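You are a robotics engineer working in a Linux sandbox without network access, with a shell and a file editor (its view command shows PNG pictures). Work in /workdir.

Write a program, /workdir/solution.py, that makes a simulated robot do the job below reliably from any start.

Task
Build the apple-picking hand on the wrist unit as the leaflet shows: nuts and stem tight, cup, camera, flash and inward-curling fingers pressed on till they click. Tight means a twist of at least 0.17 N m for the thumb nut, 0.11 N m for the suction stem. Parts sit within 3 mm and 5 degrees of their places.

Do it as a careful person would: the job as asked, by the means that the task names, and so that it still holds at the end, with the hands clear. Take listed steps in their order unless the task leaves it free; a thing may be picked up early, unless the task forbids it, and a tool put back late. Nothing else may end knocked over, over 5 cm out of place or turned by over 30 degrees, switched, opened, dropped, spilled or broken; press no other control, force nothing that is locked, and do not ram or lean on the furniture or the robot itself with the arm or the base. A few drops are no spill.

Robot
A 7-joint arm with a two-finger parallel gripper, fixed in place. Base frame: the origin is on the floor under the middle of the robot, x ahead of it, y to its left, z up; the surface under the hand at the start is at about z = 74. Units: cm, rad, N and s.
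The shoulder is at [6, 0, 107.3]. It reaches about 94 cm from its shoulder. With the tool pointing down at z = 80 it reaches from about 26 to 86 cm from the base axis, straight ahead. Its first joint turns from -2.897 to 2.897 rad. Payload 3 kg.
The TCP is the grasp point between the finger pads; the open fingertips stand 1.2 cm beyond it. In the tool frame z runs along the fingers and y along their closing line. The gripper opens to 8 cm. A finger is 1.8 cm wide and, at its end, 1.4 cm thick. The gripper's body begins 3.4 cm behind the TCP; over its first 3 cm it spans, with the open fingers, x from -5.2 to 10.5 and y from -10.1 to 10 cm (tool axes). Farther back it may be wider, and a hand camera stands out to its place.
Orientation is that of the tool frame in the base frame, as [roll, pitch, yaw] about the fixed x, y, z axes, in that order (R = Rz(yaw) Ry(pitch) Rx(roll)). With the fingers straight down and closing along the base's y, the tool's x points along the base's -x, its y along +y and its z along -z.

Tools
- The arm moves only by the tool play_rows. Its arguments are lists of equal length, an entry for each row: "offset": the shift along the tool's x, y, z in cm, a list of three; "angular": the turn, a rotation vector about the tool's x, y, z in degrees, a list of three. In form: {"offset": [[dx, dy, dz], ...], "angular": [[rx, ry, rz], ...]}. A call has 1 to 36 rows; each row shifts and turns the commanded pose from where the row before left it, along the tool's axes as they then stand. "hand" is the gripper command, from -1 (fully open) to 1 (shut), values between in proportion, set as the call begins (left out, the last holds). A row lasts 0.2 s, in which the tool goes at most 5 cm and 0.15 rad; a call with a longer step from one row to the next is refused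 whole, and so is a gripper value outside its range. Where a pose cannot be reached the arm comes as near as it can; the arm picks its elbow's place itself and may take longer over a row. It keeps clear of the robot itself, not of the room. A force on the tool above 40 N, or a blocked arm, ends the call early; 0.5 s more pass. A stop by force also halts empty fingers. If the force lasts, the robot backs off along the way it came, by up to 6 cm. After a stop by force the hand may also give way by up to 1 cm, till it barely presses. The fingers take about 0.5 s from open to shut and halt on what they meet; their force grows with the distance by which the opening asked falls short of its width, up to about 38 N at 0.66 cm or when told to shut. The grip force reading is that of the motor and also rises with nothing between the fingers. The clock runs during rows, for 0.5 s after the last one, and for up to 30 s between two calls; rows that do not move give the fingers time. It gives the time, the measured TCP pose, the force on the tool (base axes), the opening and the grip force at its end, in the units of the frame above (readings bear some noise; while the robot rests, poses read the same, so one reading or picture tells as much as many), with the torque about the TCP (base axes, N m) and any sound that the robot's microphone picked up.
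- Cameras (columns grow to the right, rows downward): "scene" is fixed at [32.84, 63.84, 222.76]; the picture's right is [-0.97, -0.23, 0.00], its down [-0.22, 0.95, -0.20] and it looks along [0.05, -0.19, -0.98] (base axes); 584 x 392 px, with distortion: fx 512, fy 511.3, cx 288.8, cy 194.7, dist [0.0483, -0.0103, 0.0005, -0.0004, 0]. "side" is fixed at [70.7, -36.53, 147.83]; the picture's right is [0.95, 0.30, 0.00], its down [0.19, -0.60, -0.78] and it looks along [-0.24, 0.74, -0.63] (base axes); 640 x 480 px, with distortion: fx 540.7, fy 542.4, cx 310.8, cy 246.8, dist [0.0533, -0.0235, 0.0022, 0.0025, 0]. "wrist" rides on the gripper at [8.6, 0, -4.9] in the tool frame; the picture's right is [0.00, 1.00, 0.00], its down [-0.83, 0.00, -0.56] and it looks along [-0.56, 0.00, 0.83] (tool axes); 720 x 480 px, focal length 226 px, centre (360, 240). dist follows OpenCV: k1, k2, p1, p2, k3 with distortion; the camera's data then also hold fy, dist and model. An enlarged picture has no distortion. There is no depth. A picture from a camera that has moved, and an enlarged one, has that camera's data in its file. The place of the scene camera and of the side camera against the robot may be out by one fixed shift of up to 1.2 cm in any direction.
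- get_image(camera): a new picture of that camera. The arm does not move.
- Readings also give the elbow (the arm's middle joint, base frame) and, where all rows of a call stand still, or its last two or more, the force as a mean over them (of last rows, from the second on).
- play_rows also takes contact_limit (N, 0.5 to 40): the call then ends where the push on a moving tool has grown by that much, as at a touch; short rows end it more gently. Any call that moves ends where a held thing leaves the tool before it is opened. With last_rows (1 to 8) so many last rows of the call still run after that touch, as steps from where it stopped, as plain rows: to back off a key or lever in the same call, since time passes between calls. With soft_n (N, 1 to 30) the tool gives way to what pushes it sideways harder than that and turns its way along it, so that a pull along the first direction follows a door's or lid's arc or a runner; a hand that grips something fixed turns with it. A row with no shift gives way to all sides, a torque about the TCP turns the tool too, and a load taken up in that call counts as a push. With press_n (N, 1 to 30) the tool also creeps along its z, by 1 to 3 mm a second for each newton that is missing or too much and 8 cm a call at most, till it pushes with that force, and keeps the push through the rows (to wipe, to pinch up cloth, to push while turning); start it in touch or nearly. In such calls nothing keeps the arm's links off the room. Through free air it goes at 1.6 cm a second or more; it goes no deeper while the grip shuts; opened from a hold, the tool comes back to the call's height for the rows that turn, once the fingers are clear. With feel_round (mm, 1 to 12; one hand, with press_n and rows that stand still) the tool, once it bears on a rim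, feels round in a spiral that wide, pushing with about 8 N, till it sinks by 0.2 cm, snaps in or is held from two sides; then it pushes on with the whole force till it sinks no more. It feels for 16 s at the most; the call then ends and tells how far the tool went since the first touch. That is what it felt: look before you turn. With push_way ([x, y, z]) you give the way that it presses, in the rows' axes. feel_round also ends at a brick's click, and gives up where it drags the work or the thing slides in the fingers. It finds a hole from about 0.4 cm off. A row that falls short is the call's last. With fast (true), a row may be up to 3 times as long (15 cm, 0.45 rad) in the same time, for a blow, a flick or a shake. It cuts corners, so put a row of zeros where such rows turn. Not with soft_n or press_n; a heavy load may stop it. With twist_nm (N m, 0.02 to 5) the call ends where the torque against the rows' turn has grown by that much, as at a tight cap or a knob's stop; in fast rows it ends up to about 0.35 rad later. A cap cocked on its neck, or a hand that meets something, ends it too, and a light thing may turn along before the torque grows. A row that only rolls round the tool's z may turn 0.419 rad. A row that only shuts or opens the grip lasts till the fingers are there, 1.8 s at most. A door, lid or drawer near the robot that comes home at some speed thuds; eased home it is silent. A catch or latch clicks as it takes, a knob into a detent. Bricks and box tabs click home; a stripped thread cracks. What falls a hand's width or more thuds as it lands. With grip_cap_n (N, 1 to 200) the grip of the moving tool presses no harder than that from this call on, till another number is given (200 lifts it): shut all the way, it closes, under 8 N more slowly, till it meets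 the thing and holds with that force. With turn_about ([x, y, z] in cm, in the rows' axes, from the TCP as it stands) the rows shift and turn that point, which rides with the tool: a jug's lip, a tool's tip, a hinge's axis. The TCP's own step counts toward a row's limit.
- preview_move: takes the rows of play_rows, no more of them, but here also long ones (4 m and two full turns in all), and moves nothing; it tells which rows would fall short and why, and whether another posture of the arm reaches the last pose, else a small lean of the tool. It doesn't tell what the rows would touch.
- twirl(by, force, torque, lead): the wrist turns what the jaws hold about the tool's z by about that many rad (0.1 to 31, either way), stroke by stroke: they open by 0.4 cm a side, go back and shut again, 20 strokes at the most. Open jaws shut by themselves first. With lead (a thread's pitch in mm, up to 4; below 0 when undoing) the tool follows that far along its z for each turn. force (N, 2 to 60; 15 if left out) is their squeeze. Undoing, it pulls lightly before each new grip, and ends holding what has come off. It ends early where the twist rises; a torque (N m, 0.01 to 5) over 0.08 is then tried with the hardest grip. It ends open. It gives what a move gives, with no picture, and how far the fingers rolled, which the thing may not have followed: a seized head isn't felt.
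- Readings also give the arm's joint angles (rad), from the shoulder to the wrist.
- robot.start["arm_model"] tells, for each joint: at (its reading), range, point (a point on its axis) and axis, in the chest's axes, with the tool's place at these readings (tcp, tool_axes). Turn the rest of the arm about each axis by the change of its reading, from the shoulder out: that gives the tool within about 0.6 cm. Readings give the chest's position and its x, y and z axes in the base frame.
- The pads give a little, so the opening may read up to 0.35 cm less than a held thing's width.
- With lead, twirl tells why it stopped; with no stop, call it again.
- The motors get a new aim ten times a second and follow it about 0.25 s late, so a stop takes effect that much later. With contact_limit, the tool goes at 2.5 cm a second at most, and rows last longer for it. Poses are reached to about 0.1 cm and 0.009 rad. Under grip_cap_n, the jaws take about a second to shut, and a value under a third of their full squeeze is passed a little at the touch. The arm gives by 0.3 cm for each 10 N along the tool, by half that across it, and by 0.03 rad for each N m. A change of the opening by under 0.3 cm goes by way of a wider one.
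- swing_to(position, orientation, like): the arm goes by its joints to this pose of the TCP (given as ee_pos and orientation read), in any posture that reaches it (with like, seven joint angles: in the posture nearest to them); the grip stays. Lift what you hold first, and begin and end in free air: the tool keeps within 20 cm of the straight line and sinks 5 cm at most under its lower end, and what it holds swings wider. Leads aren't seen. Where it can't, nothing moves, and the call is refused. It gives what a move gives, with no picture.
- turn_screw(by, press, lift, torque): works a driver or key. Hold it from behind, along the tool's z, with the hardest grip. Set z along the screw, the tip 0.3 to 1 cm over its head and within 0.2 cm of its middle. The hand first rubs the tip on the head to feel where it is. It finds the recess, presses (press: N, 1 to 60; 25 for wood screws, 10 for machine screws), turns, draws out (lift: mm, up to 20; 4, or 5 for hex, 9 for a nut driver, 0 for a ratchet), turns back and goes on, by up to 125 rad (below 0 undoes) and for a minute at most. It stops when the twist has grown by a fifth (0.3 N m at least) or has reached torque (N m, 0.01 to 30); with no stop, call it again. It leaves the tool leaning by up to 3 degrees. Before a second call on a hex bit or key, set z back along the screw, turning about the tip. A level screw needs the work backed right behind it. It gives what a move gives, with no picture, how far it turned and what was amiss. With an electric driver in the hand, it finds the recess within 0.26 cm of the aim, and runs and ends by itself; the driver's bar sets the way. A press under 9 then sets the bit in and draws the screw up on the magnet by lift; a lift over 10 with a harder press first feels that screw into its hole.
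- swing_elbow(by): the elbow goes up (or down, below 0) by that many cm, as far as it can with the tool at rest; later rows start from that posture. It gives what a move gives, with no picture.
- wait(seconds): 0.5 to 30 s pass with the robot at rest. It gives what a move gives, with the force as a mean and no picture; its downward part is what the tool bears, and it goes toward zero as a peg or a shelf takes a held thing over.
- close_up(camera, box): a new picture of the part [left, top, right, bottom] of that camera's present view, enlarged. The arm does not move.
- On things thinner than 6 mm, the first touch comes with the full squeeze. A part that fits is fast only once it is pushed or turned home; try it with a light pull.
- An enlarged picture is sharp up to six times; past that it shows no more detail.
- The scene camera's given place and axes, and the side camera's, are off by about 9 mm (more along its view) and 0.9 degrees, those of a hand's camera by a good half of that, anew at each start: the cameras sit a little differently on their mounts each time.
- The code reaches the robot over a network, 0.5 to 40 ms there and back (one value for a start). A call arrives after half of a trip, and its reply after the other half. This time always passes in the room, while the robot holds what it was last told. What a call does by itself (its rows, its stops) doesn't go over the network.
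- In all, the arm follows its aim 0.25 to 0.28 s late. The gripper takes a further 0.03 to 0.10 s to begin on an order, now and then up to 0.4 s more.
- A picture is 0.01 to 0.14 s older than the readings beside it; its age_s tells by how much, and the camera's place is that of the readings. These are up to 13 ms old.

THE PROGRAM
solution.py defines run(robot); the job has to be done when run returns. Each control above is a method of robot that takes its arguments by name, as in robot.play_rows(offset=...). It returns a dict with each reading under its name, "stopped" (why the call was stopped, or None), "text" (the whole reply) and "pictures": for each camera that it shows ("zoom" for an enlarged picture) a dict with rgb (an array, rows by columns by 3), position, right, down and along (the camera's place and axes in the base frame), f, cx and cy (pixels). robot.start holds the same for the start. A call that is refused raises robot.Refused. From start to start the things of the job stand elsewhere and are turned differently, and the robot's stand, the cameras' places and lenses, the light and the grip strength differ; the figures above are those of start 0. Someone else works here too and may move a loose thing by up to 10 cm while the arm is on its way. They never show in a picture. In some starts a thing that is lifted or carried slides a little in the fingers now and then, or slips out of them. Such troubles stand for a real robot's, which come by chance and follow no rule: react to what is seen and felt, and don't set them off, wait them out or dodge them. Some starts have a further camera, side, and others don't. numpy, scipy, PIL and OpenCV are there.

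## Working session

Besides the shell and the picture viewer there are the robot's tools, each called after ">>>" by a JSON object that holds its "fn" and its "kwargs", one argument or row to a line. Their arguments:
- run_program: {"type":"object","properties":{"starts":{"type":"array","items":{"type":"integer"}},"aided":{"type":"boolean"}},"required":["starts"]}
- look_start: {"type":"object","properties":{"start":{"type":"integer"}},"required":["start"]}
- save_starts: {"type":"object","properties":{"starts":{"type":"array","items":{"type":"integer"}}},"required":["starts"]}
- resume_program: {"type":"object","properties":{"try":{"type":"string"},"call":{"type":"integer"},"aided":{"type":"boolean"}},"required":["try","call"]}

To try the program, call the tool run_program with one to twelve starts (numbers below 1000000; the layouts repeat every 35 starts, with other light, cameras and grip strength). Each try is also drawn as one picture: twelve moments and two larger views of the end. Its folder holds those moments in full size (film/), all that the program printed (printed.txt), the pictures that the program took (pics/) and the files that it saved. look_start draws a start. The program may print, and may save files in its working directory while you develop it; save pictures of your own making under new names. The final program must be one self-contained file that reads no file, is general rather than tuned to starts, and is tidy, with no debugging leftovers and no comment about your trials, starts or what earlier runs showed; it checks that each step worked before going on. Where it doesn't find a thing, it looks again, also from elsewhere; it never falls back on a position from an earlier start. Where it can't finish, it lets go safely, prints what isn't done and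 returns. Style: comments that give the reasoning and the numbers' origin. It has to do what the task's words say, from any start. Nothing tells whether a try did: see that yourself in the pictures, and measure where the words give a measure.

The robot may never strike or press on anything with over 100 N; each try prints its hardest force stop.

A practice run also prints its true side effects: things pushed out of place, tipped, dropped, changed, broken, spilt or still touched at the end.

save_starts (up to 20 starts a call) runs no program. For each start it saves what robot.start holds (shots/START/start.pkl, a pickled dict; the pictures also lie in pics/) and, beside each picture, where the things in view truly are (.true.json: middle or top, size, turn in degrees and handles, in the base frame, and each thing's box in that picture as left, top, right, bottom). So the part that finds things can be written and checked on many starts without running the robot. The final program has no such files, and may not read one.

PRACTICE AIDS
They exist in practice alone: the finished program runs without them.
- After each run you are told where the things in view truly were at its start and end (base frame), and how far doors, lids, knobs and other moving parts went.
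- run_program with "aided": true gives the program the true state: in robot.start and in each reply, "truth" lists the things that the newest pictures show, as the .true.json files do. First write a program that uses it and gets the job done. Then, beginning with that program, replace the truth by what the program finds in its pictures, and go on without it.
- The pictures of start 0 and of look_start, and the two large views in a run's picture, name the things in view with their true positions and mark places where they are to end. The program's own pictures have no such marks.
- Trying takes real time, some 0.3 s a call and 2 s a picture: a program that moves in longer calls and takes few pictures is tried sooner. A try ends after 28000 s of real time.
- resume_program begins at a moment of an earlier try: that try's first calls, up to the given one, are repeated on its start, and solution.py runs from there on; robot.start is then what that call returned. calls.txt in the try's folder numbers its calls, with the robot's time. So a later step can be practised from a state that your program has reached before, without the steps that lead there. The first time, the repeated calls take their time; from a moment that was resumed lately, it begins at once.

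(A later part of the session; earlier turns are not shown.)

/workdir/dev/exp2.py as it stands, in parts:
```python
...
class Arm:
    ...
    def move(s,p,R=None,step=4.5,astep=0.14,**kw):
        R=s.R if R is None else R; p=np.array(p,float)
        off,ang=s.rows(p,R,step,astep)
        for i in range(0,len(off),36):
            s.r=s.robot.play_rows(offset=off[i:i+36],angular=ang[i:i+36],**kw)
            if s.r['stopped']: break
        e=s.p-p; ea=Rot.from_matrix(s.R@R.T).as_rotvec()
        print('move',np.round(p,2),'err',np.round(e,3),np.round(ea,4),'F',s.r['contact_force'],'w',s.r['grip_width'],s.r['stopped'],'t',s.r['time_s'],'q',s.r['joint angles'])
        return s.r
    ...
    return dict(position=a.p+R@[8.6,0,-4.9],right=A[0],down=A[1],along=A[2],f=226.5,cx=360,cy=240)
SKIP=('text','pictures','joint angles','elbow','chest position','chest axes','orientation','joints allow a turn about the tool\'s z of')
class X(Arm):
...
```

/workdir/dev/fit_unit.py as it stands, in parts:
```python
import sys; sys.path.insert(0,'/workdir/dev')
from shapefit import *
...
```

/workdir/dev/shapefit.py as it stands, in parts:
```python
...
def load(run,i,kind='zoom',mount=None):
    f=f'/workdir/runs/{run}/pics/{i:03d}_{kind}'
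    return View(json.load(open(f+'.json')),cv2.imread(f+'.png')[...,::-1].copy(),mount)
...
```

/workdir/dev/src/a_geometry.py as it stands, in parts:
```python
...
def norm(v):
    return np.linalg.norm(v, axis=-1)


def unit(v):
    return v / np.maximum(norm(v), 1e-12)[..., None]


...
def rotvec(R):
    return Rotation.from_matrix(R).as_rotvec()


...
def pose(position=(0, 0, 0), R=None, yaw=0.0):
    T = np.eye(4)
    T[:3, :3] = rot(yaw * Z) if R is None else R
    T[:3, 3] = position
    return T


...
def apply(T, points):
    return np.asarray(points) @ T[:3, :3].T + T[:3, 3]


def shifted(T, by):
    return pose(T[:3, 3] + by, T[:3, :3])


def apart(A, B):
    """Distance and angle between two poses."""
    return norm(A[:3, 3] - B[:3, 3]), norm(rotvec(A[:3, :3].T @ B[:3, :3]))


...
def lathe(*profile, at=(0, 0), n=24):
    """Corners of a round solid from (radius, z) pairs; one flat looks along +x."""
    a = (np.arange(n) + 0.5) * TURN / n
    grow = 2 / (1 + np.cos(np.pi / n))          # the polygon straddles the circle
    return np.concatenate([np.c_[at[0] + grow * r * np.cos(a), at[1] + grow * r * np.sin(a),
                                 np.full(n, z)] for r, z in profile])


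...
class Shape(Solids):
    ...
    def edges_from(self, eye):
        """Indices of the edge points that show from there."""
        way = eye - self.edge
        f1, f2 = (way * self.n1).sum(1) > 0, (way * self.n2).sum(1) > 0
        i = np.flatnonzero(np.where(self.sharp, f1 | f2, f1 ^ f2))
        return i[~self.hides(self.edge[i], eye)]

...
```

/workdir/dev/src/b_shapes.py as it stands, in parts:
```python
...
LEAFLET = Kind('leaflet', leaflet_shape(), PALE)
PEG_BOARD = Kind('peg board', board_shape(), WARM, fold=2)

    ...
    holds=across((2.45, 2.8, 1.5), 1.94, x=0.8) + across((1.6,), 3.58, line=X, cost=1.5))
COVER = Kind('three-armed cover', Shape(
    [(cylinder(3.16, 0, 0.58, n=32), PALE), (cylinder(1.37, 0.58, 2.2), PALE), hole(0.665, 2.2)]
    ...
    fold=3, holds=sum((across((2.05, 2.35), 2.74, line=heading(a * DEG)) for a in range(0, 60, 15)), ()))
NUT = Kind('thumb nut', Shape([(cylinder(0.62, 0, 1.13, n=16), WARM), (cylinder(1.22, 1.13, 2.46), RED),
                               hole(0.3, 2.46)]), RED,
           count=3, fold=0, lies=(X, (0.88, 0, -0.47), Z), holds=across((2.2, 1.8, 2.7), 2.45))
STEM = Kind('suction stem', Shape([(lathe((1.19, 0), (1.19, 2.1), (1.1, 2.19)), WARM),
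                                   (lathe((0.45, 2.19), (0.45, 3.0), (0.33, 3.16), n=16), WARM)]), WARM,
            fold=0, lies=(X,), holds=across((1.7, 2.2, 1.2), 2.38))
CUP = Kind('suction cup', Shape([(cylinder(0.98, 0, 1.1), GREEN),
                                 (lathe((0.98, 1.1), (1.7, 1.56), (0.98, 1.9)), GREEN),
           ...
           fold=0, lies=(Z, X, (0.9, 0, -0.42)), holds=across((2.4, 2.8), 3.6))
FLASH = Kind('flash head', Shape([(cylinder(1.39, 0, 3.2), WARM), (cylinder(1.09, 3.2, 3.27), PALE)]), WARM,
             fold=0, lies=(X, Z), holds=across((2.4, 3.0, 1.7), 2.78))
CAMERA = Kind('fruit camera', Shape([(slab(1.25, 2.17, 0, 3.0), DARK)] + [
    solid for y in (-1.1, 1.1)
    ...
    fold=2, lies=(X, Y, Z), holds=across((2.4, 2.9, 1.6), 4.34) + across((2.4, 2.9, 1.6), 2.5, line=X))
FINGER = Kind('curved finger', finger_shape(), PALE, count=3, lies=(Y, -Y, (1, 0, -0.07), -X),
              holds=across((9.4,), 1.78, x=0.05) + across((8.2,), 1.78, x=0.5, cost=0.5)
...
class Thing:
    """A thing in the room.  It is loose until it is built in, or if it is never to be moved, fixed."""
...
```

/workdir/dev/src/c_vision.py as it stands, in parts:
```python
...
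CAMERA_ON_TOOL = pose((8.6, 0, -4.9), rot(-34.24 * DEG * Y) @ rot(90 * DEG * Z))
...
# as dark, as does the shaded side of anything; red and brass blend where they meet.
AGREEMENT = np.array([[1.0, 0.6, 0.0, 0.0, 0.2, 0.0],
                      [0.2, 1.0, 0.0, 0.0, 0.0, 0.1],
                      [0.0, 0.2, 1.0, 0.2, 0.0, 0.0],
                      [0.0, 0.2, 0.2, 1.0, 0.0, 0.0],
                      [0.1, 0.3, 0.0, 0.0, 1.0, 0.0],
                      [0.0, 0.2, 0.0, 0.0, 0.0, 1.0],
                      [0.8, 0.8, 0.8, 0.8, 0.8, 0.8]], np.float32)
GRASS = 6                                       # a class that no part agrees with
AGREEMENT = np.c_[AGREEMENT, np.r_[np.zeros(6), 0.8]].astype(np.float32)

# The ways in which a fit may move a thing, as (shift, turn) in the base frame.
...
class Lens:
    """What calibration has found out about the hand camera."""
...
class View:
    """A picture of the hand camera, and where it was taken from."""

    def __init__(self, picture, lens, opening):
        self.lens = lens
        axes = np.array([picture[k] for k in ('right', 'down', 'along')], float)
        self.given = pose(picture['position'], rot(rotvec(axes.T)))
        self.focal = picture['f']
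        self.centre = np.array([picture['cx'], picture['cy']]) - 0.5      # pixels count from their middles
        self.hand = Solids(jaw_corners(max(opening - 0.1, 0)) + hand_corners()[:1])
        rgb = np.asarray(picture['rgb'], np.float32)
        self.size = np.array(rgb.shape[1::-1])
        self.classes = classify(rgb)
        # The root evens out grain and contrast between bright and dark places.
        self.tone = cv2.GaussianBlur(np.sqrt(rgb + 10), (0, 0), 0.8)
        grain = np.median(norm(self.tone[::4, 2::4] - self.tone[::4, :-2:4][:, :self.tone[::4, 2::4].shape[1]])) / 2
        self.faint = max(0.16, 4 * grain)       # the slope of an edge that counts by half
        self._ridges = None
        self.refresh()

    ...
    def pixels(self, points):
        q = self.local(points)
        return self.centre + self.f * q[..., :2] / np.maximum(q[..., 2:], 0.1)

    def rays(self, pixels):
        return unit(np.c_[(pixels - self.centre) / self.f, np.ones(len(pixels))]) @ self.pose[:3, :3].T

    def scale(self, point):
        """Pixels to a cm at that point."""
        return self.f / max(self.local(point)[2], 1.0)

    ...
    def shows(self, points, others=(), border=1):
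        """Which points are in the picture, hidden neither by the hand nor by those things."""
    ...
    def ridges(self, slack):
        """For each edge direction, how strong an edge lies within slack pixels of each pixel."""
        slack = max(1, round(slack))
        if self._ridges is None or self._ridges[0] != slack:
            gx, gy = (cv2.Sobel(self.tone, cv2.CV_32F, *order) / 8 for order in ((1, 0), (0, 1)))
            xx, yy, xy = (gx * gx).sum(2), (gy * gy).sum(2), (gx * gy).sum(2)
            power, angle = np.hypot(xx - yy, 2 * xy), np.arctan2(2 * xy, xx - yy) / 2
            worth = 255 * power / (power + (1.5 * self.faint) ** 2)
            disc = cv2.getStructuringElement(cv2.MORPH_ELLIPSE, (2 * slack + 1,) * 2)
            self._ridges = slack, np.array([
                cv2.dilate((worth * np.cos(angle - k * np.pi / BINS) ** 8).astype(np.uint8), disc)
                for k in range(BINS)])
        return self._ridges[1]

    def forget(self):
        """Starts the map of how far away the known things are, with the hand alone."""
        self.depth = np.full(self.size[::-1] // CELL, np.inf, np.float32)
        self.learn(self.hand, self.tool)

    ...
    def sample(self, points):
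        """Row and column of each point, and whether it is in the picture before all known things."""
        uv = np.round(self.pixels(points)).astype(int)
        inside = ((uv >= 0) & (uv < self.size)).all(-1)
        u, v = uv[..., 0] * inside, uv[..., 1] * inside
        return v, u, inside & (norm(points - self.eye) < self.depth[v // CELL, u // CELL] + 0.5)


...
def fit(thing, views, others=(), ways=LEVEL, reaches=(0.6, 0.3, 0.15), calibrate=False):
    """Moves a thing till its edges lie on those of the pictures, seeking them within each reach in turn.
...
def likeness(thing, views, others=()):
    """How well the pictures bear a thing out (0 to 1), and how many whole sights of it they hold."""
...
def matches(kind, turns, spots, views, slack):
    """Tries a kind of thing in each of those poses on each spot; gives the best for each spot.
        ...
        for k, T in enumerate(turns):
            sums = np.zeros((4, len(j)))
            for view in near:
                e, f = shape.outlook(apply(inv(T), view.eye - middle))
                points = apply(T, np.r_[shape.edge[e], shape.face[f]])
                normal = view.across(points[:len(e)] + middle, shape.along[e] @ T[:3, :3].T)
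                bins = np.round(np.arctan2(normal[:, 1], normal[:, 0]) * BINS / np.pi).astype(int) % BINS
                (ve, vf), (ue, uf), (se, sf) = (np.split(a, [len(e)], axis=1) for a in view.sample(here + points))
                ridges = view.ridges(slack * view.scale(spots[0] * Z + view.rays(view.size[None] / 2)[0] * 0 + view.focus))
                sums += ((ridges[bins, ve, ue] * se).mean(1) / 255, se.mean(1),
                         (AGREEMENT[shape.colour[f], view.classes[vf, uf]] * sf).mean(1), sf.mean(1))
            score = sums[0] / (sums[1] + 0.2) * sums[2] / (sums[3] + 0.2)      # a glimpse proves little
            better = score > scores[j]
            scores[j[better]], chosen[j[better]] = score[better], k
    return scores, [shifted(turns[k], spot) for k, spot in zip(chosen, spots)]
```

```bash
cd /workdir; python3 - <<'EOF'
p='dev/src/c_vision.py'; s=open(p).read()
s=s.replace("""                ridges = view.ridges(slack * view.scale(spots[0] * Z + view.rays(view.size[None] / 2)[0] * 0 + view.focus))
                sums += ((ridges[bins, ve, ue] * se)""","""                sums += ((view.ridges(slack)[bins, ve, ue] * se)""")
s=s.replace("""    def __init__(self, picture, lens, opening):
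        self.lens = lens
""","""    def __init__(self, picture, lens, opening, aim):
        self.lens, self.aim = lens, aim
""")
s=s.replace('''how strong an edge lies within slack pixels of each pixel."""
        slack = max(1, round(slack))''','''how strong an edge lies within about slack cm of each pixel."""
        slack = int(np.clip(round(slack * self.scale(self.aim)), 1, 20))''')
s=s.replace("""        grain = np.median(norm(self.tone[::4, 2::4] - self.tone[::4, :-2:4][:, :self.tone[::4, 2::4].shape[1]])) / 2
""","""        grain = np.median(norm(self.tone[2:] - self.tone[:-2])[::4, ::4]) / 2
""")
s=s.replace("""AGREEMENT = np.array([[1.0, 0.6, 0.0, 0.0, 0.2, 0.0],
                      [0.2, 1.0, 0.0, 0.0, 0.0, 0.1],
                      [0.0, 0.2, 1.0, 0.2, 0.0, 0.0],
                      [0.0, 0.2, 0.2, 1.0, 0.0, 0.0],
                      [0.1, 0.3, 0.0, 0.0, 1.0, 0.0],
                      [0.0, 0.2, 0.0, 0.0, 0.0, 1.0],
                      [0.8, 0.8, 0.8, 0.8, 0.8, 0.8]], np.float32)
GRASS = 6                                       # a class that no part agrees with
AGREEMENT = np.c_[AGREEMENT, np.r_[np.zeros(6), 0.8]].astype(np.float32)
""","""GRASS = 6                                       # a class that no part's colour agrees with
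AGREEMENT = np.array([[1.0, 0.6, 0.0, 0.0, 0.2, 0.0, 0.2],
                      [0.2, 1.0, 0.0, 0.0, 0.0, 0.1, 0.0],
                      [0.0, 0.2, 1.0, 0.2, 0.0, 0.0, 0.0],
                      [0.0, 0.2, 0.2, 1.0, 0.0, 0.0, 0.0],
                      [0.1, 0.3, 0.0, 0.0, 1.0, 0.0, 0.0],
                      [0.0, 0.2, 0.0, 0.0, 0.0, 1.0, 0.0],
                      [0.8, 0.8, 0.8, 0.8, 0.8, 0.8, 0.8]], np.float32)
""")
open(p,'w').write(s)
EOF
cat > dev/build.py <<'EOF'
"""build.py [extra files...]: concatenates dev/src into dev/lib.py; with --solution also into solution.py"""
import glob, sys
text=''.join(open(f).read() for f in sorted(glob.glob('/workdir/dev/src/*.py')))
open('/workdir/dev/lib.py','w').write(text)
if '--solution' in sys.argv:
    extra=''.join(open(f).read() for f in sys.argv[1:] if f.endswith('.py'))
    open('/workdir/solution.py','w').write((text+extra).rstrip('\n')+'\n')
EOF
cat > dev/dbg.py <<'EOF'
import sys, json, pickle, time, glob, os
sys.path.insert(0,'/workdir/dev')
from lib import *
np.set_printoptions(precision=2,suppress=True,linewidth=200)
def overlay(views,things,out,cols=3,w=640,classes=False,crop=None):
    ims=[]
    for v in views:
        im=np.clip(v.tone**2-10,0,255).astype(np.uint8)[...,::-1].copy()
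        if classes: im=np.array([[200,200,200],[40,40,40],[0,0,255],[0,200,255],[150,200,0],[255,60,0],[0,110,60]],np.uint8)[v.classes]
        for t in things:
            s=t.kind.shape; i=s.edges_from(apply(inv(t.pose),v.eye)); P=apply(t.pose,s.edge[i])
            if len(P)==0: continue
            P=P[v.shows(P,[o for o in things if o is not t])]
            for u in v.pixels(P[::max(1,int(25/v.scale(t.middle)))]): cv2.circle(im,(int(round(u[0]*16)),int(round(u[1]*16))),10,(255,0,255),-1,cv2.LINE_AA,4)
        if crop is not None:
            c=np.clip(v.pixels(crop[0]),crop[1],v.size-crop[1]).astype(int); im=im[c[1]-crop[1]:c[1]+crop[1],c[0]-crop[1]:c[0]+crop[1]]
        ims.append(cv2.resize(im,(w,w*im.shape[0]//im.shape[1]),interpolation=cv2.INTER_AREA))
    if out is None: return ims
    sheet(ims,out,cols)
def sheet(ims,out,cols):
    while len(ims)%cols: ims.append(ims[0]*0)
    cv2.imwrite(out,np.vstack([np.hstack(ims[r:r+cols]) for r in range(0,len(ims),cols)]))
def truth(i):
    d={}
    for f in glob.glob(f'/workdir/shots/{i}/pics/*.true.json'):
        t=json.load(open(f))
        for x in (t if isinstance(t,list) else t['things']):
            c=x.get('centre',x.get('middle',x.get('top')))
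            d[(x['name'],tuple(c))]=x
    return list(d.values())
def yaw_of(T): return np.degrees(np.arctan2(T[1,0],T[0,0]))
EOF
cat > dev/t_unit.py <<'EOF'
from dbg import *
ims=[];res={}
for i in range(20):
    s=pickle.load(open(f'/workdir/shots/{i}/start.pkl','rb')); t0=time.time()
    tool=pose(s['ee_pos'],Rotation.from_euler('xyz',s['orientation']).as_matrix()); pic=s['pictures']['wrist']
    lens=Lens(offsets=[(tool@CAMERA_ON_TOOL)[:3,3]-pic['position']])
    v=View(pic,lens,8,np.r_[s['ee_pos'][:2],74]+[10,0,0]); v.forget()
    g=np.mgrid[-60:110:1.,-100:100:1.].reshape(2,-1).T; g=np.c_[g,np.full(len(g),74.)]; g=g[norm(g[:,:2]-[6,0])<90]
    ring=lathe((4,5.8),n=12); r,c,sh=v.sample(g[:,None]+ring); dark=((v.classes[r,c]==DARK)&sh).mean(1)
    ring=lathe((8,.8),n=24); r,c,sh=v.sample(g[:,None]+ring); red=((v.classes[r,c]==RED)&sh).mean(1)
    g=g[(dark>.25)&(red>.04)]
    sc,P=matches(UNIT,[pose(yaw=a*DEG) for a in range(0,360,10)],g,[v],0.5)
    out=[]
    for k in np.argsort(-sc):
        if all(norm(P[k][:3,3]-o[1].place)>5 for o in out):
            th=Thing(UNIT,P[k]); fit(th,[v],reaches=(1,.5,.3)); out.append((sc[k],th,likeness(th,[v])))
        if len(out)==3: break
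    th=out[0][1]; res[i]=th.pose
    print(i,len(g),pic['f'],lens.offsets[0],'%.2f'%v.faint,'%.1fs'%(time.time()-t0),th.place,'%.0f'%yaw_of(th.pose),[(round(o[0],2),round(o[2][0],2)) for o in out])
    ims+=overlay([v],[th],None,w=280,crop=(th.middle,75))
sheet(ims,'pics/m1.png',7); pickle.dump(res,open('dev/units.pkl','wb'))
EOF
python3 dev/build.py; time python3 dev/t_unit.py 2>&1 | sed 's/np.float64//g'; head -c 600 shots/0/pics/000_wrist.true.json
```

```text
0 152 226.5 [ 0.14 -0.12 -0.02] 0.25 4.6s [44.36 44.29 74.  ] -45 [((0.49), (0.62)), ((0.27), (0.22)), ((0.24), (0.16))]
1 148 226.5 [ 0.11  0.03 -0.02] 0.34 1.4s [44.62 37.43 74.  ] -45 [((0.4), (0.57)), ((0.18), (0.16)), ((0.15), (0.12))]
2 179 226.5 [ 0.12  0.14 -0.01] 0.32 1.0s [47.54 41.84 74.  ] -45 [((0.42), (0.55)), ((0.21), (0.19)), ((0.19), (0.15))]
3 182 226.5 [ 0.1   0.1  -0.01] 0.22 2.5s [50.28 44.42 74.  ] -45 [((0.48), (0.46)), ((0.3), (0.22)), ((0.29), (0.21))]
4 183 226.5 [-0.04  0.15 -0.  ] 0.36 1.7s [68.68 -4.05 74.  ] -90 [((0.53), (0.51)), ((0.27), (0.18)), ((0.24), (0.19))]
5 146 226.5 [-0.15  0.08 -0.  ] 0.27 1.4s [40.38 48.31 74.  ] -45 [((0.48), (0.55)), ((0.25), (0.18)), ((0.22), (0.17))]
6 136 226.5 [ 0.04 -0.2  -0.  ] 0.16 0.9s [43.1  45.35 74.  ] -90 [((0.5), (0.58)), ((0.23), (0.16)), ((0.21), (0.14))]
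7 182 226.5 [-0.14  0.06 -0.02] 0.26 1.4s [54.29 33.4  74.  ] -45 [((0.49), (0.53)), ((0.28), (0.26)), ((0.27), (0.19))]
8 159 226.5 [-0.16  0.05 -0.  ] 0.30 1.2s [51.02 29.81 74.  ] -45 [((0.49), (0.59)), ((0.27), (0.25)), ((0.24), (0.21))]
9 164 226.5 [-0.11 -0.15 -0.  ] 0.17 1.1s [48.18 33.94 74.  ] -45 [((0.53), (0.6)), ((0.32), (0.24)), ((0.29), (0.22))]
10 120 226.5 [-0.17 -0.05 -0.  ] 0.38 1.0s [63.04 -9.75 74.  ] -90 [((0.39), (0.46)), ((0.23), (0.21)), ((0.19), (0.16))]
11 154 226.5 [0.08 0.12 0.02] 0.27 1.0s [47.49 33.71 74.  ] -45 [((0.46), (0.65)), ((0.22), (0.17)), ((0.2), (0.14))]
12 162 226.5 [-0.15  0.02 -0.  ] 0.22 1.0s [52.45 37.35 74.  ] -44 [((0.47), (0.53)), ((0.24), (0.22)), ((0.24), (0.2))]
13 163 226.5 [ 0.04 -0.15 -0.  ] 0.26 1.3s [ 45.4  -44.72  74.  ] -135 [((0.5), (0.52)), ((0.31), (0.2)), ((0.26), (0.2))]
14 167 226.5 [-0.16 -0.07 -0.  ] 0.16 1.1s [45.14 37.12 74.  ] -46 [((0.55), (0.66)), ((0.27), (0.2)), ((0.26), (0.22))]
15 185 226.5 [ 0.04 -0.19  0.01] 0.53 1.1s [71.4  -3.55 74.  ] -90 [((0.37), (0.48)), ((0.21), (0.22)), ((0.18), (0.16))]
16 230 226.5 [-0.11 -0.13 -0.01] 0.25 1.1s [54.46 35.17 74.  ] -45 [((0.53), (0.56)), ((0.32), (0.24)), ((0.31), (0.21))]
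17 157 226.5 [ 0.06 -0.19 -0.01] 0.24 0.9s [61.95 40.76 74.  ] -44 [((0.56), (0.62)), ((0.27), (0.22)), ((0.26), (0.18))]
18 143 226.5 [ 0.12  0.06 -0.02] 0.20 1.0s [51.73 30.05 74.  ] -45 [((0.45), (0.65)), ((0.22), (0.22)), ((0.22), (0.18))]
19 189 226.5 [ 0.15  0.07 -0.01] 0.37 1.2s [52.52 45.37 74.  ] -45 [((0.46), (0.51)), ((0.25), (0.2)), ((0.23), (0.16))]
{"time_s": 0.0, "things": [{"name": "drive gear", "centre": [26.1, 38.5, 74.8], "size": [3.7, 3.7, 1.6], "yaw": 39.0, "tilt": 0, "foot_top_z": [74.0, 75.5], "box": [375, 76, 400, 105]}, {"name": "knuckle block", "centre": [28.6, 31.1, 75.9], "size": [3.6, 2.0, 3.8], "yaw": 41.0, "tilt": 0, "foot_top_z": [74.0, 77.8], "box": [326, 94, 351, 125]}, {"name": "knuckle block", "centre": [37.2, 57.7, 75.9], "size": [3.6, 2.0, 3.8], "yaw": -95.0, "tilt": 0, "foot_top_z": [74.0, 77.8], "box": [476, 158, 503, 174]}, {"name": "knuckle block", "centre": [20.4, 46.1, 75.9], "size": [3.6, 2.0, 3.8], "yaw": 
real	0m31.333s
user	0m50.635s
sys	0m2.383s
```

```bash
cd /workdir; cat > dev/t_stats.py <<'EOF'
from dbg import *
U=pickle.load(open('dev/units.pkl','rb'))
im=np.full((900,1300,3),255,np.uint8)
col={'drive gear':(0,160,220),'knuckle block':(255,0,0),'three-armed cover':(120,120,120),'thumb nut':(0,0,255),'suction stem':(0,100,160),'suction cup':(120,200,0),'fruit camera':(0,0,0),'flash head':(0,220,255),'curved finger':(200,0,200),'peg board':(60,120,180),'hand leaflet':(0,120,0)}
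px=lambda p:(int(650+p[0]*10),int(380-p[1]*10))
for i in range(20):
    I=inv(U[i]); T=truth(i); S=apply(I,[6,0,74])
    cv2.putText(im,str(i),px(S*[1,.8,1]),0,.5,(0,0,0))
    far=max(((norm(np.array(t['centre'][:2])-[6,0]),t['name']) for t in T if t['name']!='hand leaflet' and t['name'] in col))
    near=min(((norm(np.array(t['centre'][:2])-[6,0]),t['name']) for t in T if t['name'] in col))
    s=''
    for t in T:
        if t['name'] not in col: continue
        p=apply(I,t['centre']); cv2.circle(im,px(p),5,col[t['name']],-1)
        if t['name'] in('hand leaflet','peg board'): s+=' %s %s %.0f %s'%(t['name'][-5:],p[:2].round(1),t['yaw']-yaw_of(U[i]),t['size'] if t['name'][0]=='h' else '')
    print(i,len([t for t in T if t['name'] in col]),'sh',S[:2].round(0),'far %.0f %s'%far,'near %.0f'%near[0],s)
for r in ((8.46,6.97),(11.39,2.27)): cv2.rectangle(im,px((-r[0],-r[1])),px(r),(0,0,0))
for x in range(-60,61,10): cv2.line(im,px((x,-50)),px((x,37)),(230,230,230)); 
for y in range(-50,38,10): cv2.line(im,px((-64,y)),px((64,y)),(230,230,230))
cv2.imwrite('pics/m1.png',im)
EOF
python3 dev/t_stats.py
```

```text
0 15 sh [  5. -58.] far 83 thumb nut near 38 
1 15 sh [ -1. -54.] far 75 three-armed cover near 37 
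2 15 sh [ -0. -59.] far 84 knuckle block near 45 
3 15 sh [ -0. -63.] far 86 three-armed cover near 47 
4 15 sh [ -4. -63.] far 87 curved finger near 46 
5 15 sh [ 10. -58.] far 79 thumb nut near 40 
6 16 sh [ 45. -37.] far 73 suction stem near 33  board [28.9 13.3] -6 
7 15 sh [-10. -58.] far 82 curved finger near 41 
8 15 sh [-10. -53.] far 85 curved finger near 36 
9 15 sh [ -6. -54.] far 77 thumb nut near 35 
10 15 sh [-10. -57.] far 87 curved finger near 40 
11 16 sh [ -5. -53.] far 78 thumb nut near 44  board [25.4  8.8] -2 
12 15 sh [ -8. -59.] far 83 curved finger near 41 
13 15 sh [ -4. -59.] far 85 curved finger near 39 
14 15 sh [ -1. -54.] far 72 suction cup near 39 
15 15 sh [ -4. -65.] far 87 thumb nut near 48 
16 15 sh [-10. -59.] far 86 thumb nut near 40 
17 15 sh [-11. -68.] far 88 curved finger near 54 
18 15 sh [-11. -54.] far 79 curved finger near 37 
19 15 sh [ -0. -65.] far 83 knuckle block near 47 
```

View /workdir/pics/m1.png

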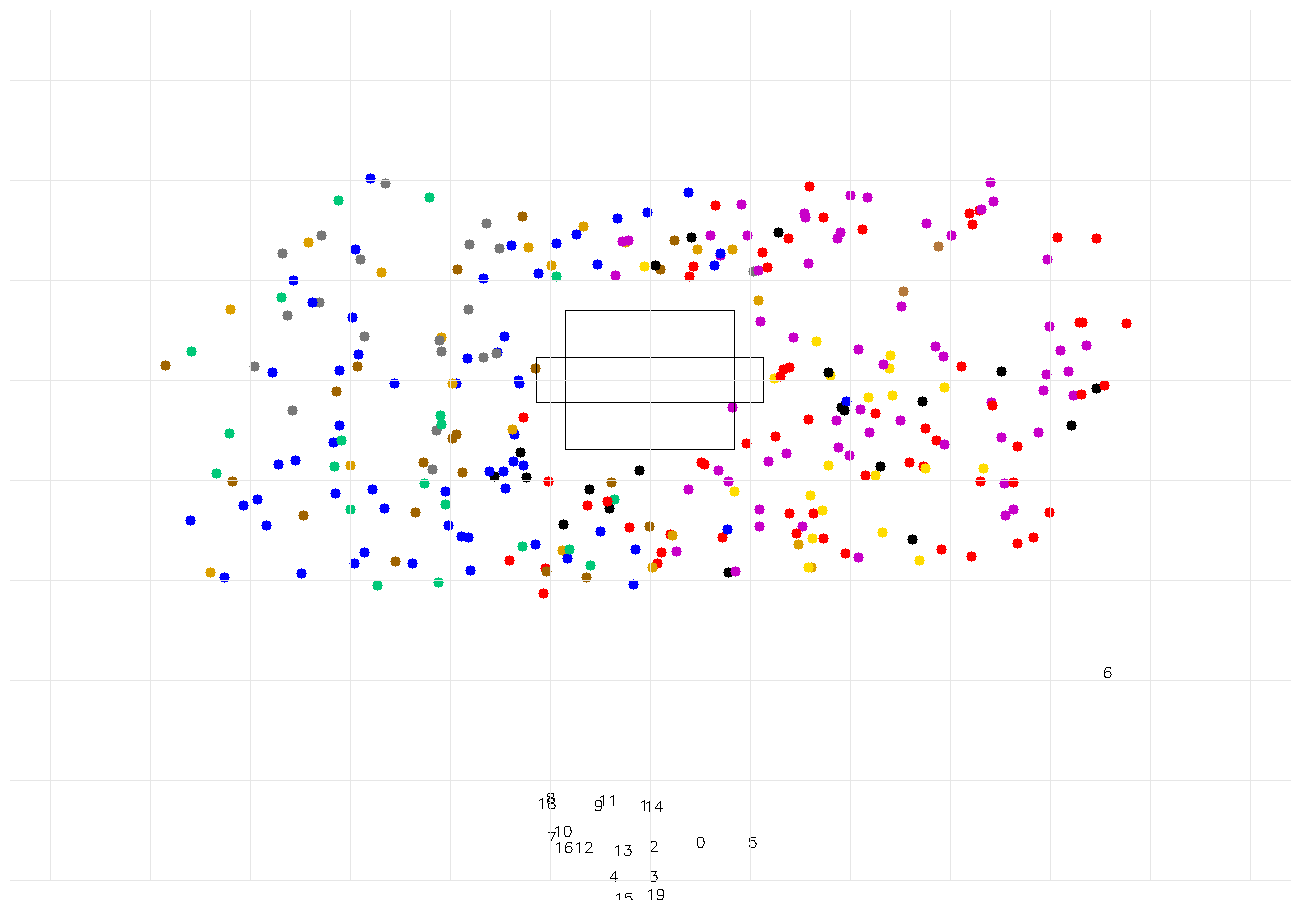

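```bash
cd /workdir; python3 - <<'EOF'
p='dev/src/c_vision.py'; s=open(p).read()
s=s.replace("""        grain = np.median(norm(self.tone[2:] - self.tone[:-2])[::4, ::4]) / 2
        self.faint = max(0.16, 4 * grain)       # the slope of an edge that counts by half
""","""        grain = np.percentile(norm(self.tone[2:] - self.tone[:-2])[::4, ::4], 25) / 2
        self.faint = max(0.14, 5 * grain)       # the slope of an edge that counts by half
""")
open(p,'w').write(s)
import pickle,numpy as np
for i in range(20):
    s=pickle.load(open(f'shots/{i}/start.pkl','rb'))
    print(i,s['chest position'],np.abs(np.array(s['chest axes'])-np.eye(3)).max(),s['arm_model']['point'][0],s['ee_pos'],s['joint angles'][2],end=' | ' if i%2==0 else '\n')
EOF
cat > dev/src/d_arm.py <<'EOF'
# ---------------------------------------------------------------- the arm

# Link lengths from the arm's model: shoulder to elbow, elbow to wrist, the wrist's offset from
# the tool's axis, and from there to the TCP.  The forearm's own axis is bent down by KINK.
UPPER_ARM, FOREARM, WRIST_OFFSET, TOOL_LENGTH, KINK = 32.66, 39.28, 8.8, 20.7, 12.1 * DEG
ROW_SHIFT, ROW_TURN, ROW_ROLL, ROWS = 4.5, 0.14, 0.41, 36       # just within a call's limits
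GIVE = 0.03                                                     # cm for each N along the tool


class Trouble(Exception):
    """A step went wrong in a way that a new look and a new try may mend."""


@dataclass
class Posture:
    """How the arm stands, elbow up, for a place and a direction of the tool."""
    hub: np.ndarray         # where the wrist's offset meets the tool's axis
    wrist: np.ndarray
    elbow: np.ndarray
    zero: np.ndarray        # the tool's axes with the last joint at zero
    slack: float            # how much farther the arm could stretch
    bend: float             # the sixth joint; the wrist is singular where it is zero


class Arm:
    """The robot's controls, in terms of poses.  It keeps track of the commanded pose, the aim."""

    def __init__(self, robot):
        self.robot = robot
        start, model = robot.start, robot.start['arm_model']
        self.shoulder = np.array(start['chest position']) + np.array(model['point'][0]) @ start['chest axes']
        self.roll_range = np.array(model['range'][6])
        self.lens = Lens()
        self.heard = []
        self._read(start)
        self.aim = self.at

    def _read(self, reply):
        self.reply, self.stopped = reply, reply['stopped']
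        self.at = pose(reply['ee_pos'], Rotation.from_euler('xyz', reply['orientation']).as_matrix())
        self.width = reply['grip_width']
        self.force = np.array(reply.get('mean force', reply['contact_force']))
        self.last_joint = reply['joint angles'][6]
        if reply.get('heard'):
            self.heard.append(str(reply['heard']))

    # -- kinematics

    def posture(self, position, way):
        hub = position - TOOL_LENGTH * way
        back = unit((self.shoulder - hub) * (1, 1, 0))
        side = first = unit(back - (back @ way) * way)
        for _ in range(4):                      # the wrist's offset lies in the forearm's plane
            wrist = hub + WRIST_OFFSET * side
            span, out = norm(wrist - self.shoulder), unit(wrist - self.shoulder)
            up = unit(Z - out[2] * out)
            along = (UPPER_ARM ** 2 - FOREARM ** 2 + span ** 2) / (2 * span)
            elbow = self.shoulder + along * out + np.sqrt(max(UPPER_ARM ** 2 - along ** 2, 0)) * up
            forearm = rot(KINK * np.cross(up, out)) @ unit(wrist - elbow)
            athwart = (forearm @ way) * way - forearm
            side = unit(athwart + 0.1 * side)
        bend = np.arctan2(norm(athwart), forearm @ way) * (1 if athwart @ first > 0 else -1)
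        return Posture(hub, wrist, elbow, np.c_[side, np.cross(way, side), way], UPPER_ARM + FOREARM - span, bend)

    def roll_of(self, T, posture=None):
        """The last joint's angle for a pose, counted about the middle of its range."""
        x = T[:3, 0] @ (posture or self.posture(T[:3, 3], T[:3, 2])).zero
        middle = self.roll_range.mean()
        return (np.arctan2(x[1], x[0]) - middle + np.pi) % TURN - np.pi + middle

    def rolled(self, position, way, roll):
        return pose(position, self.posture(position, way).zero @ rot(roll * Z))

    def strain(self, T):
        """How near a pose is to the arm's limits: 0 when far, inf when beyond."""
        posture = self.posture(T[:3, 3], T[:3, 2])
        room = np.abs(self.roll_of(T, posture) - self.roll_range.mean()) - np.ptp(self.roll_range) / 2
        if not (0.6 < posture.slack < 45 and posture.bend > 0.1 and room < -0.15):
            return np.inf
        return max(0, 4 - posture.slack) * 0.5 + max(0, 0.5 - posture.bend) * 5 + max(0, room + 0.5) * 3

    def eased(self, T):
        """That pose, drawn in and rolled just so far that the arm takes it with ease."""
        position, way = T[:3, 3].copy(), T[:3, 2]
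        while self.posture(position, way).slack < 3 and norm((position - self.shoulder)[:2]) > 40:
            position += unit((self.shoulder - position) * (1, 1, 0))
        roll = self.roll_of(pose(position, T[:3, :3]))
        return self.rolled(position, way, np.clip(roll, *(self.roll_range + (0.35, -0.35))))

    def line(self, goal, step=ROW_SHIFT, start=None):
        """Poses, a row apart, straight to a goal that is turned by little."""
        start = self.aim if start is None else start
        shift, turn = goal[:3, 3] - start[:3, 3], rotvec(start[:3, :3].T @ goal[:3, :3])
        n = int(max(1, np.ceil(norm(shift) / step), np.ceil(norm(turn) / ROW_TURN)))
        return [pose(start[:3, 3] + shift * k / n, start[:3, :3] @ rot(turn * k / n)) for k in range(1, n + 1)]

    def swing(self, start, goal):
        """Poses from start to goal, both included, that roll the way the last joint allows."""
        rolls = self.roll_of(start), self.roll_of(goal)
        n = int(max(2, norm(goal[:3, 3] - start[:3, 3]) / 2, abs(rolls[1] - rolls[0]) / 0.1,
                    norm(goal[:3, 2] - start[:3, 2]) / 0.1))
        mixes = [(1 - t) * start + t * goal for t in np.linspace(0, 1, n + 1)]
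        return [self.rolled(T[:3, 3], unit(T[:3, 2]), roll) for T, roll in zip(mixes, np.linspace(*rolls, n + 1))]

    def paced(self, path):
        """Rows along a path of poses, each as long as a row may be."""
        path = [self.aim] + list(path)
        lengths = [max(d / ROW_SHIFT, a / ROW_TURN) for d, a in map(apart, path, path[1:])]
        marks = np.r_[0, np.cumsum(lengths)]
        rows = []
        for mark in np.linspace(0, marks[-1], int(marks[-1]) + 2)[1:]:
            k = min(np.searchsorted(marks, mark, 'right'), len(lengths)) - 1
            t, (a, b) = (mark - marks[k]) / max(lengths[k], 1e-9), path[k:k + 2]
            rows.append(pose((1 - t) * a[:3, 3] + t * b[:3, 3], a[:3, :3] @ rot(t * rotvec(a[:3, :3].T @ b[:3, :3]))))
        return rows

    # -- moving

    def _rows(self, poses):
        steps = [inv(a) @ b for a, b in zip([self.aim] + poses, poses)]
        return dict(offset=[s[:3, 3].round(4).tolist() for s in steps],
                    angular=[(rotvec(s[:3, :3]) / DEG).round(4).tolist() for s in steps])

    def can_follow(self, poses):
        """Asks the robot whether it would get through these poses, which may lie far apart."""
        try:
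            return not self.robot.preview_move(**self._rows(poses)).get('would fall short')
        except self.robot.Refused:
            return True                         # too long to be previewed; the move itself will tell

    def play(self, poses, opening=None, **options):
        """Runs a row to each pose; tells whether all of them ran."""
        if opening is not None:
            options['hand'] = float(np.clip(1 - opening / 4, -1, 1))
        for k in range(0, len(poses), ROWS):
            some = poses[k:k + ROWS]
            self._read(self.robot.play_rows(**self._rows(some), **options))
            self.aim = some[-1]
            # Poses are reached to 0.1 cm and 0.01 rad; more than that means that the aim has changed.
            distance, angle = apart(self.aim, self.at)
            if self.stopped or distance > 0.3 or angle > 0.04:
                self.aim = self.at
            if self.stopped:
                return False
        return True

    def rest(self, rows=2, **options):
        return self.play([self.aim] * rows, **options)

    def move(self, goal, step=ROW_SHIFT, **options):
        return self.play(self.line(goal, step), **options)

    def home_in(self, goal, point=(0, 0, 0), within=0.04):
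        """Takes out what the joints' friction leaves, for a point that rides with the tool."""
        for _ in range(5):
            miss = apply(goal, point) - apply(self.at, point)
            turn = rotvec(goal[:3, :3] @ self.at[:3, :3].T)
            if norm(miss * (1, 1, 0.25)) < within and norm(turn) < 0.012:
                break
            turn *= 0.7 * (norm(turn) > 0.008)
            anchor = apply(self.aim, point)
            if not self.move(pose(anchor + 0.8 * miss, rot(turn)) @ pose(-anchor) @ self.aim):
                break

    # -- looking

    def view(self, picture, aim):
        """The readings of the tool and of its camera differ by a shift that stays the same."""
        self.lens.offsets.append((self.at @ CAMERA_ON_TOOL)[:3, 3] - picture['position'])
        return View(picture, self.lens, self.width, aim)

    def look(self, points, border=0.0):
        """A picture of just the part of the camera's view that holds those points, or None."""
        given = self.robot.start['pictures']['wrist']
        size = np.array(given['rgb'].shape[1::-1])
        q = apply(inv(self.at @ CAMERA_ON_TOOL @ self.lens.mount), points)
        q = q[q[:, 2] > 1]
        if len(q) == 0:
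            return None
        uv = (given['cx'], given['cy']) + given['f'] * q[:, :2] / q[:, 2:]
        spare = 4 + border * given['f'] / q[:, 2].mean()
        low, high = np.clip(uv.min(0) - spare, 0, size), np.clip(uv.max(0) + spare, 0, size)
        if (high - low < 8).any():
            return None
        share = np.clip(((high - low) / size).max(), 1 / 6, 1)          # sharp up to six times
        span = np.ceil(share * 120).astype(int) * size // 120
        corner = np.clip(np.round((low + high - span) / 2), 0, size - span).astype(int)
        reply = self.robot.close_up(camera='wrist', box=[*corner.tolist(), *(corner + span).tolist()])
        return self.view(reply['pictures']['zoom'], np.mean(points, axis=0))


def pointing_down(position, bearing, pitch=0.0):
    """A tool pose with its camera toward that bearing; pitch swings the tips toward the camera's side."""
    return pose(position, rot(bearing * Z) @ rot(np.pi * X) @ rot(pitch * Y))


EOF
cat > dev/x_survey.py <<'EOF'
import pickle, time
def run(robot):
    arm=Arm(robot); s=robot.start; log=[]
    _view=arm.view
    def view(p,aim):
        v=_view(p,aim); log.append(dict(pic={k:x for k,x in p.items()},at=arm.at,width=arm.width,aim=aim)); return v
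    arm.view=view
    t0=time.time()
    v=arm.view(s['pictures']['wrist'],np.r_[s['ee_pos'][:2],74]+[10,0,0]); v.forget()
    g=np.mgrid[-60:110:1.,-100:100:1.].reshape(2,-1).T; g=np.c_[g,np.full(len(g),74.)]; g=g[norm(g[:,:2]-[6,0])<90]
    ring=lathe((4,5.8),n=12); r,c,sh=v.sample(g[:,None]+ring); dark=((v.classes[r,c]==DARK)&sh).mean(1)
    ring=lathe((8,.8),n=24); r,c,sh=v.sample(g[:,None]+ring); red=((v.classes[r,c]==RED)&sh).mean(1)
    g=g[(dark>.25)&(red>.04)]
    sc,P=matches(UNIT,[pose(yaw=a*DEG) for a in range(0,360,10)],g,[v],0.5)
    U=Thing(UNIT,P[np.argmax(sc)]); fit(U,[v],reaches=(1,.5,.3)); yaw=np.arctan2(U.pose[1,0],U.pose[0,0])
    arm.move(shifted(arm.aim,(108-arm.aim[2,3])*Z))
    for x,side in ((34,-1),(0,-1),(-34,-1),(-34,1),(0,1),(34,1)):
        x+=side*6
        T=pointing_down((0,0,0),yaw+side*np.pi/2,20*DEG)
        T=arm.eased(shifted(T,apply(U.pose,(x,side*11,36))-(T@CAMERA_ON_TOOL)[:3,3]))
        rows=arm.paced(arm.swing(arm.aim,T))
        arm.play(rows+rows[-1:])
        print(x,side,len(rows),arm.stopped,np.round(apart(arm.at,T),3),arm.reply['joint angles'],'roll %.2f bend %.2f'%(arm.roll_of(T),arm.posture(T[:3,3],T[:3,2]).bend),arm.reply['time_s'],'%.0f'%(time.time()-t0))
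        arm.look(apply(U.pose,box(x-29,x+29,-22,22,0,0)))
        arm.look(U.corners,0.5)
        if abs(x)<10: arm.look(apply(U.pose,box(-40,40,-22,30,0,15)))
    pickle.dump(dict(log=log,unit=U.pose),open('survey.pkl','wb'))
EOF
python3 dev/build.py --solution dev/x_survey.py; python3 -c "import solution"
```

```text
0 [0.01, 0.01, 107.3] 0.0 [6.0, 0.0, 0.0] [34.18, 34.43, 110.3] 0.009 | 1 [0.0, 0.01, 107.3] 0.0 [6.0, 0.0, 0.0] [33.58, 17.7, 112.06] 0.047
2 [0.0, 0.01, 107.3] 0.0002 [6.0, 0.0, 0.0] [35.59, 19.56, 112.54] 0.017 | 3 [-0.01, 0.0, 107.29] 0.0002 [6.0, 0.0, 0.0] [8.97, 40.47, 108.5] 0.202
4 [0.0, 0.01, 107.31] 0.0 [6.0, 0.0, 0.0] [39.64, -5.43, 105.33] -0.023 | 5 [-0.01, -0.03, 107.31] 0.0002 [6.0, 0.0, 0.0] [22.58, 38.49, 104.22] 0.0
6 [-0.0, -0.02, 107.31] 0.0 [6.0, 0.0, 0.0] [41.14, 29.67, 105.33] 0.002 | 7 [0.01, -0.0, 107.29] 0.0002 [6.0, 0.0, 0.0] [5.63, 45.24, 103.67] 0.473
8 [0.0, 0.01, 107.3] 0.0002 [6.0, 0.0, 0.0] [40.97, 19.34, 110.32] 0.007 | 9 [0.0, -0.01, 107.3] 0.0 [6.0, 0.0, 0.0] [11.38, 41.66, 109.38] 0.11
10 [0.02, 0.01, 107.29] 0.0 [6.0, 0.0, 0.0] [29.18, -45.69, 112.74] -0.056 | 11 [0.02, -0.01, 107.3] 0.0 [6.0, 0.0, 0.0] [43.05, 22.34, 106.97] 0.0
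12 [-0.0, -0.0, 107.3] 0.0002 [6.0, 0.0, 0.0] [2.95, 52.26, 113.33] 0.52 | 13 [-0.01, -0.01, 107.3] 0.0004 [6.0, 0.0, 0.0] [12.64, -44.33, 109.27] -0.028
14 [-0.01, -0.01, 107.28] 0.0 [6.0, 0.0, 0.0] [30.96, 46.64, 111.11] 0.031 | 15 [-0.01, -0.0, 107.33] 0.0 [6.0, 0.0, 0.0] [39.19, 28.59, 111.76] 0.002
16 [-0.01, -0.01, 107.29] 0.0 [6.0, 0.0, 0.0] [10.92, 42.47, 105.65] 0.141 | 17 [0.01, 0.0, 107.3] 0.0002 [6.0, 0.0, 0.0] [34.8, 43.85, 108.49] 0.003
18 [0.01, 0.01, 107.31] 0.0002 [6.0, 0.0, 0.0] [34.89, 36.1, 112.1] 0.019 | 19 [0.0, -0.01, 107.3] 0.0002 [6.0, 0.0, 0.0] [44.0, 20.06, 109.67] 0.007
```

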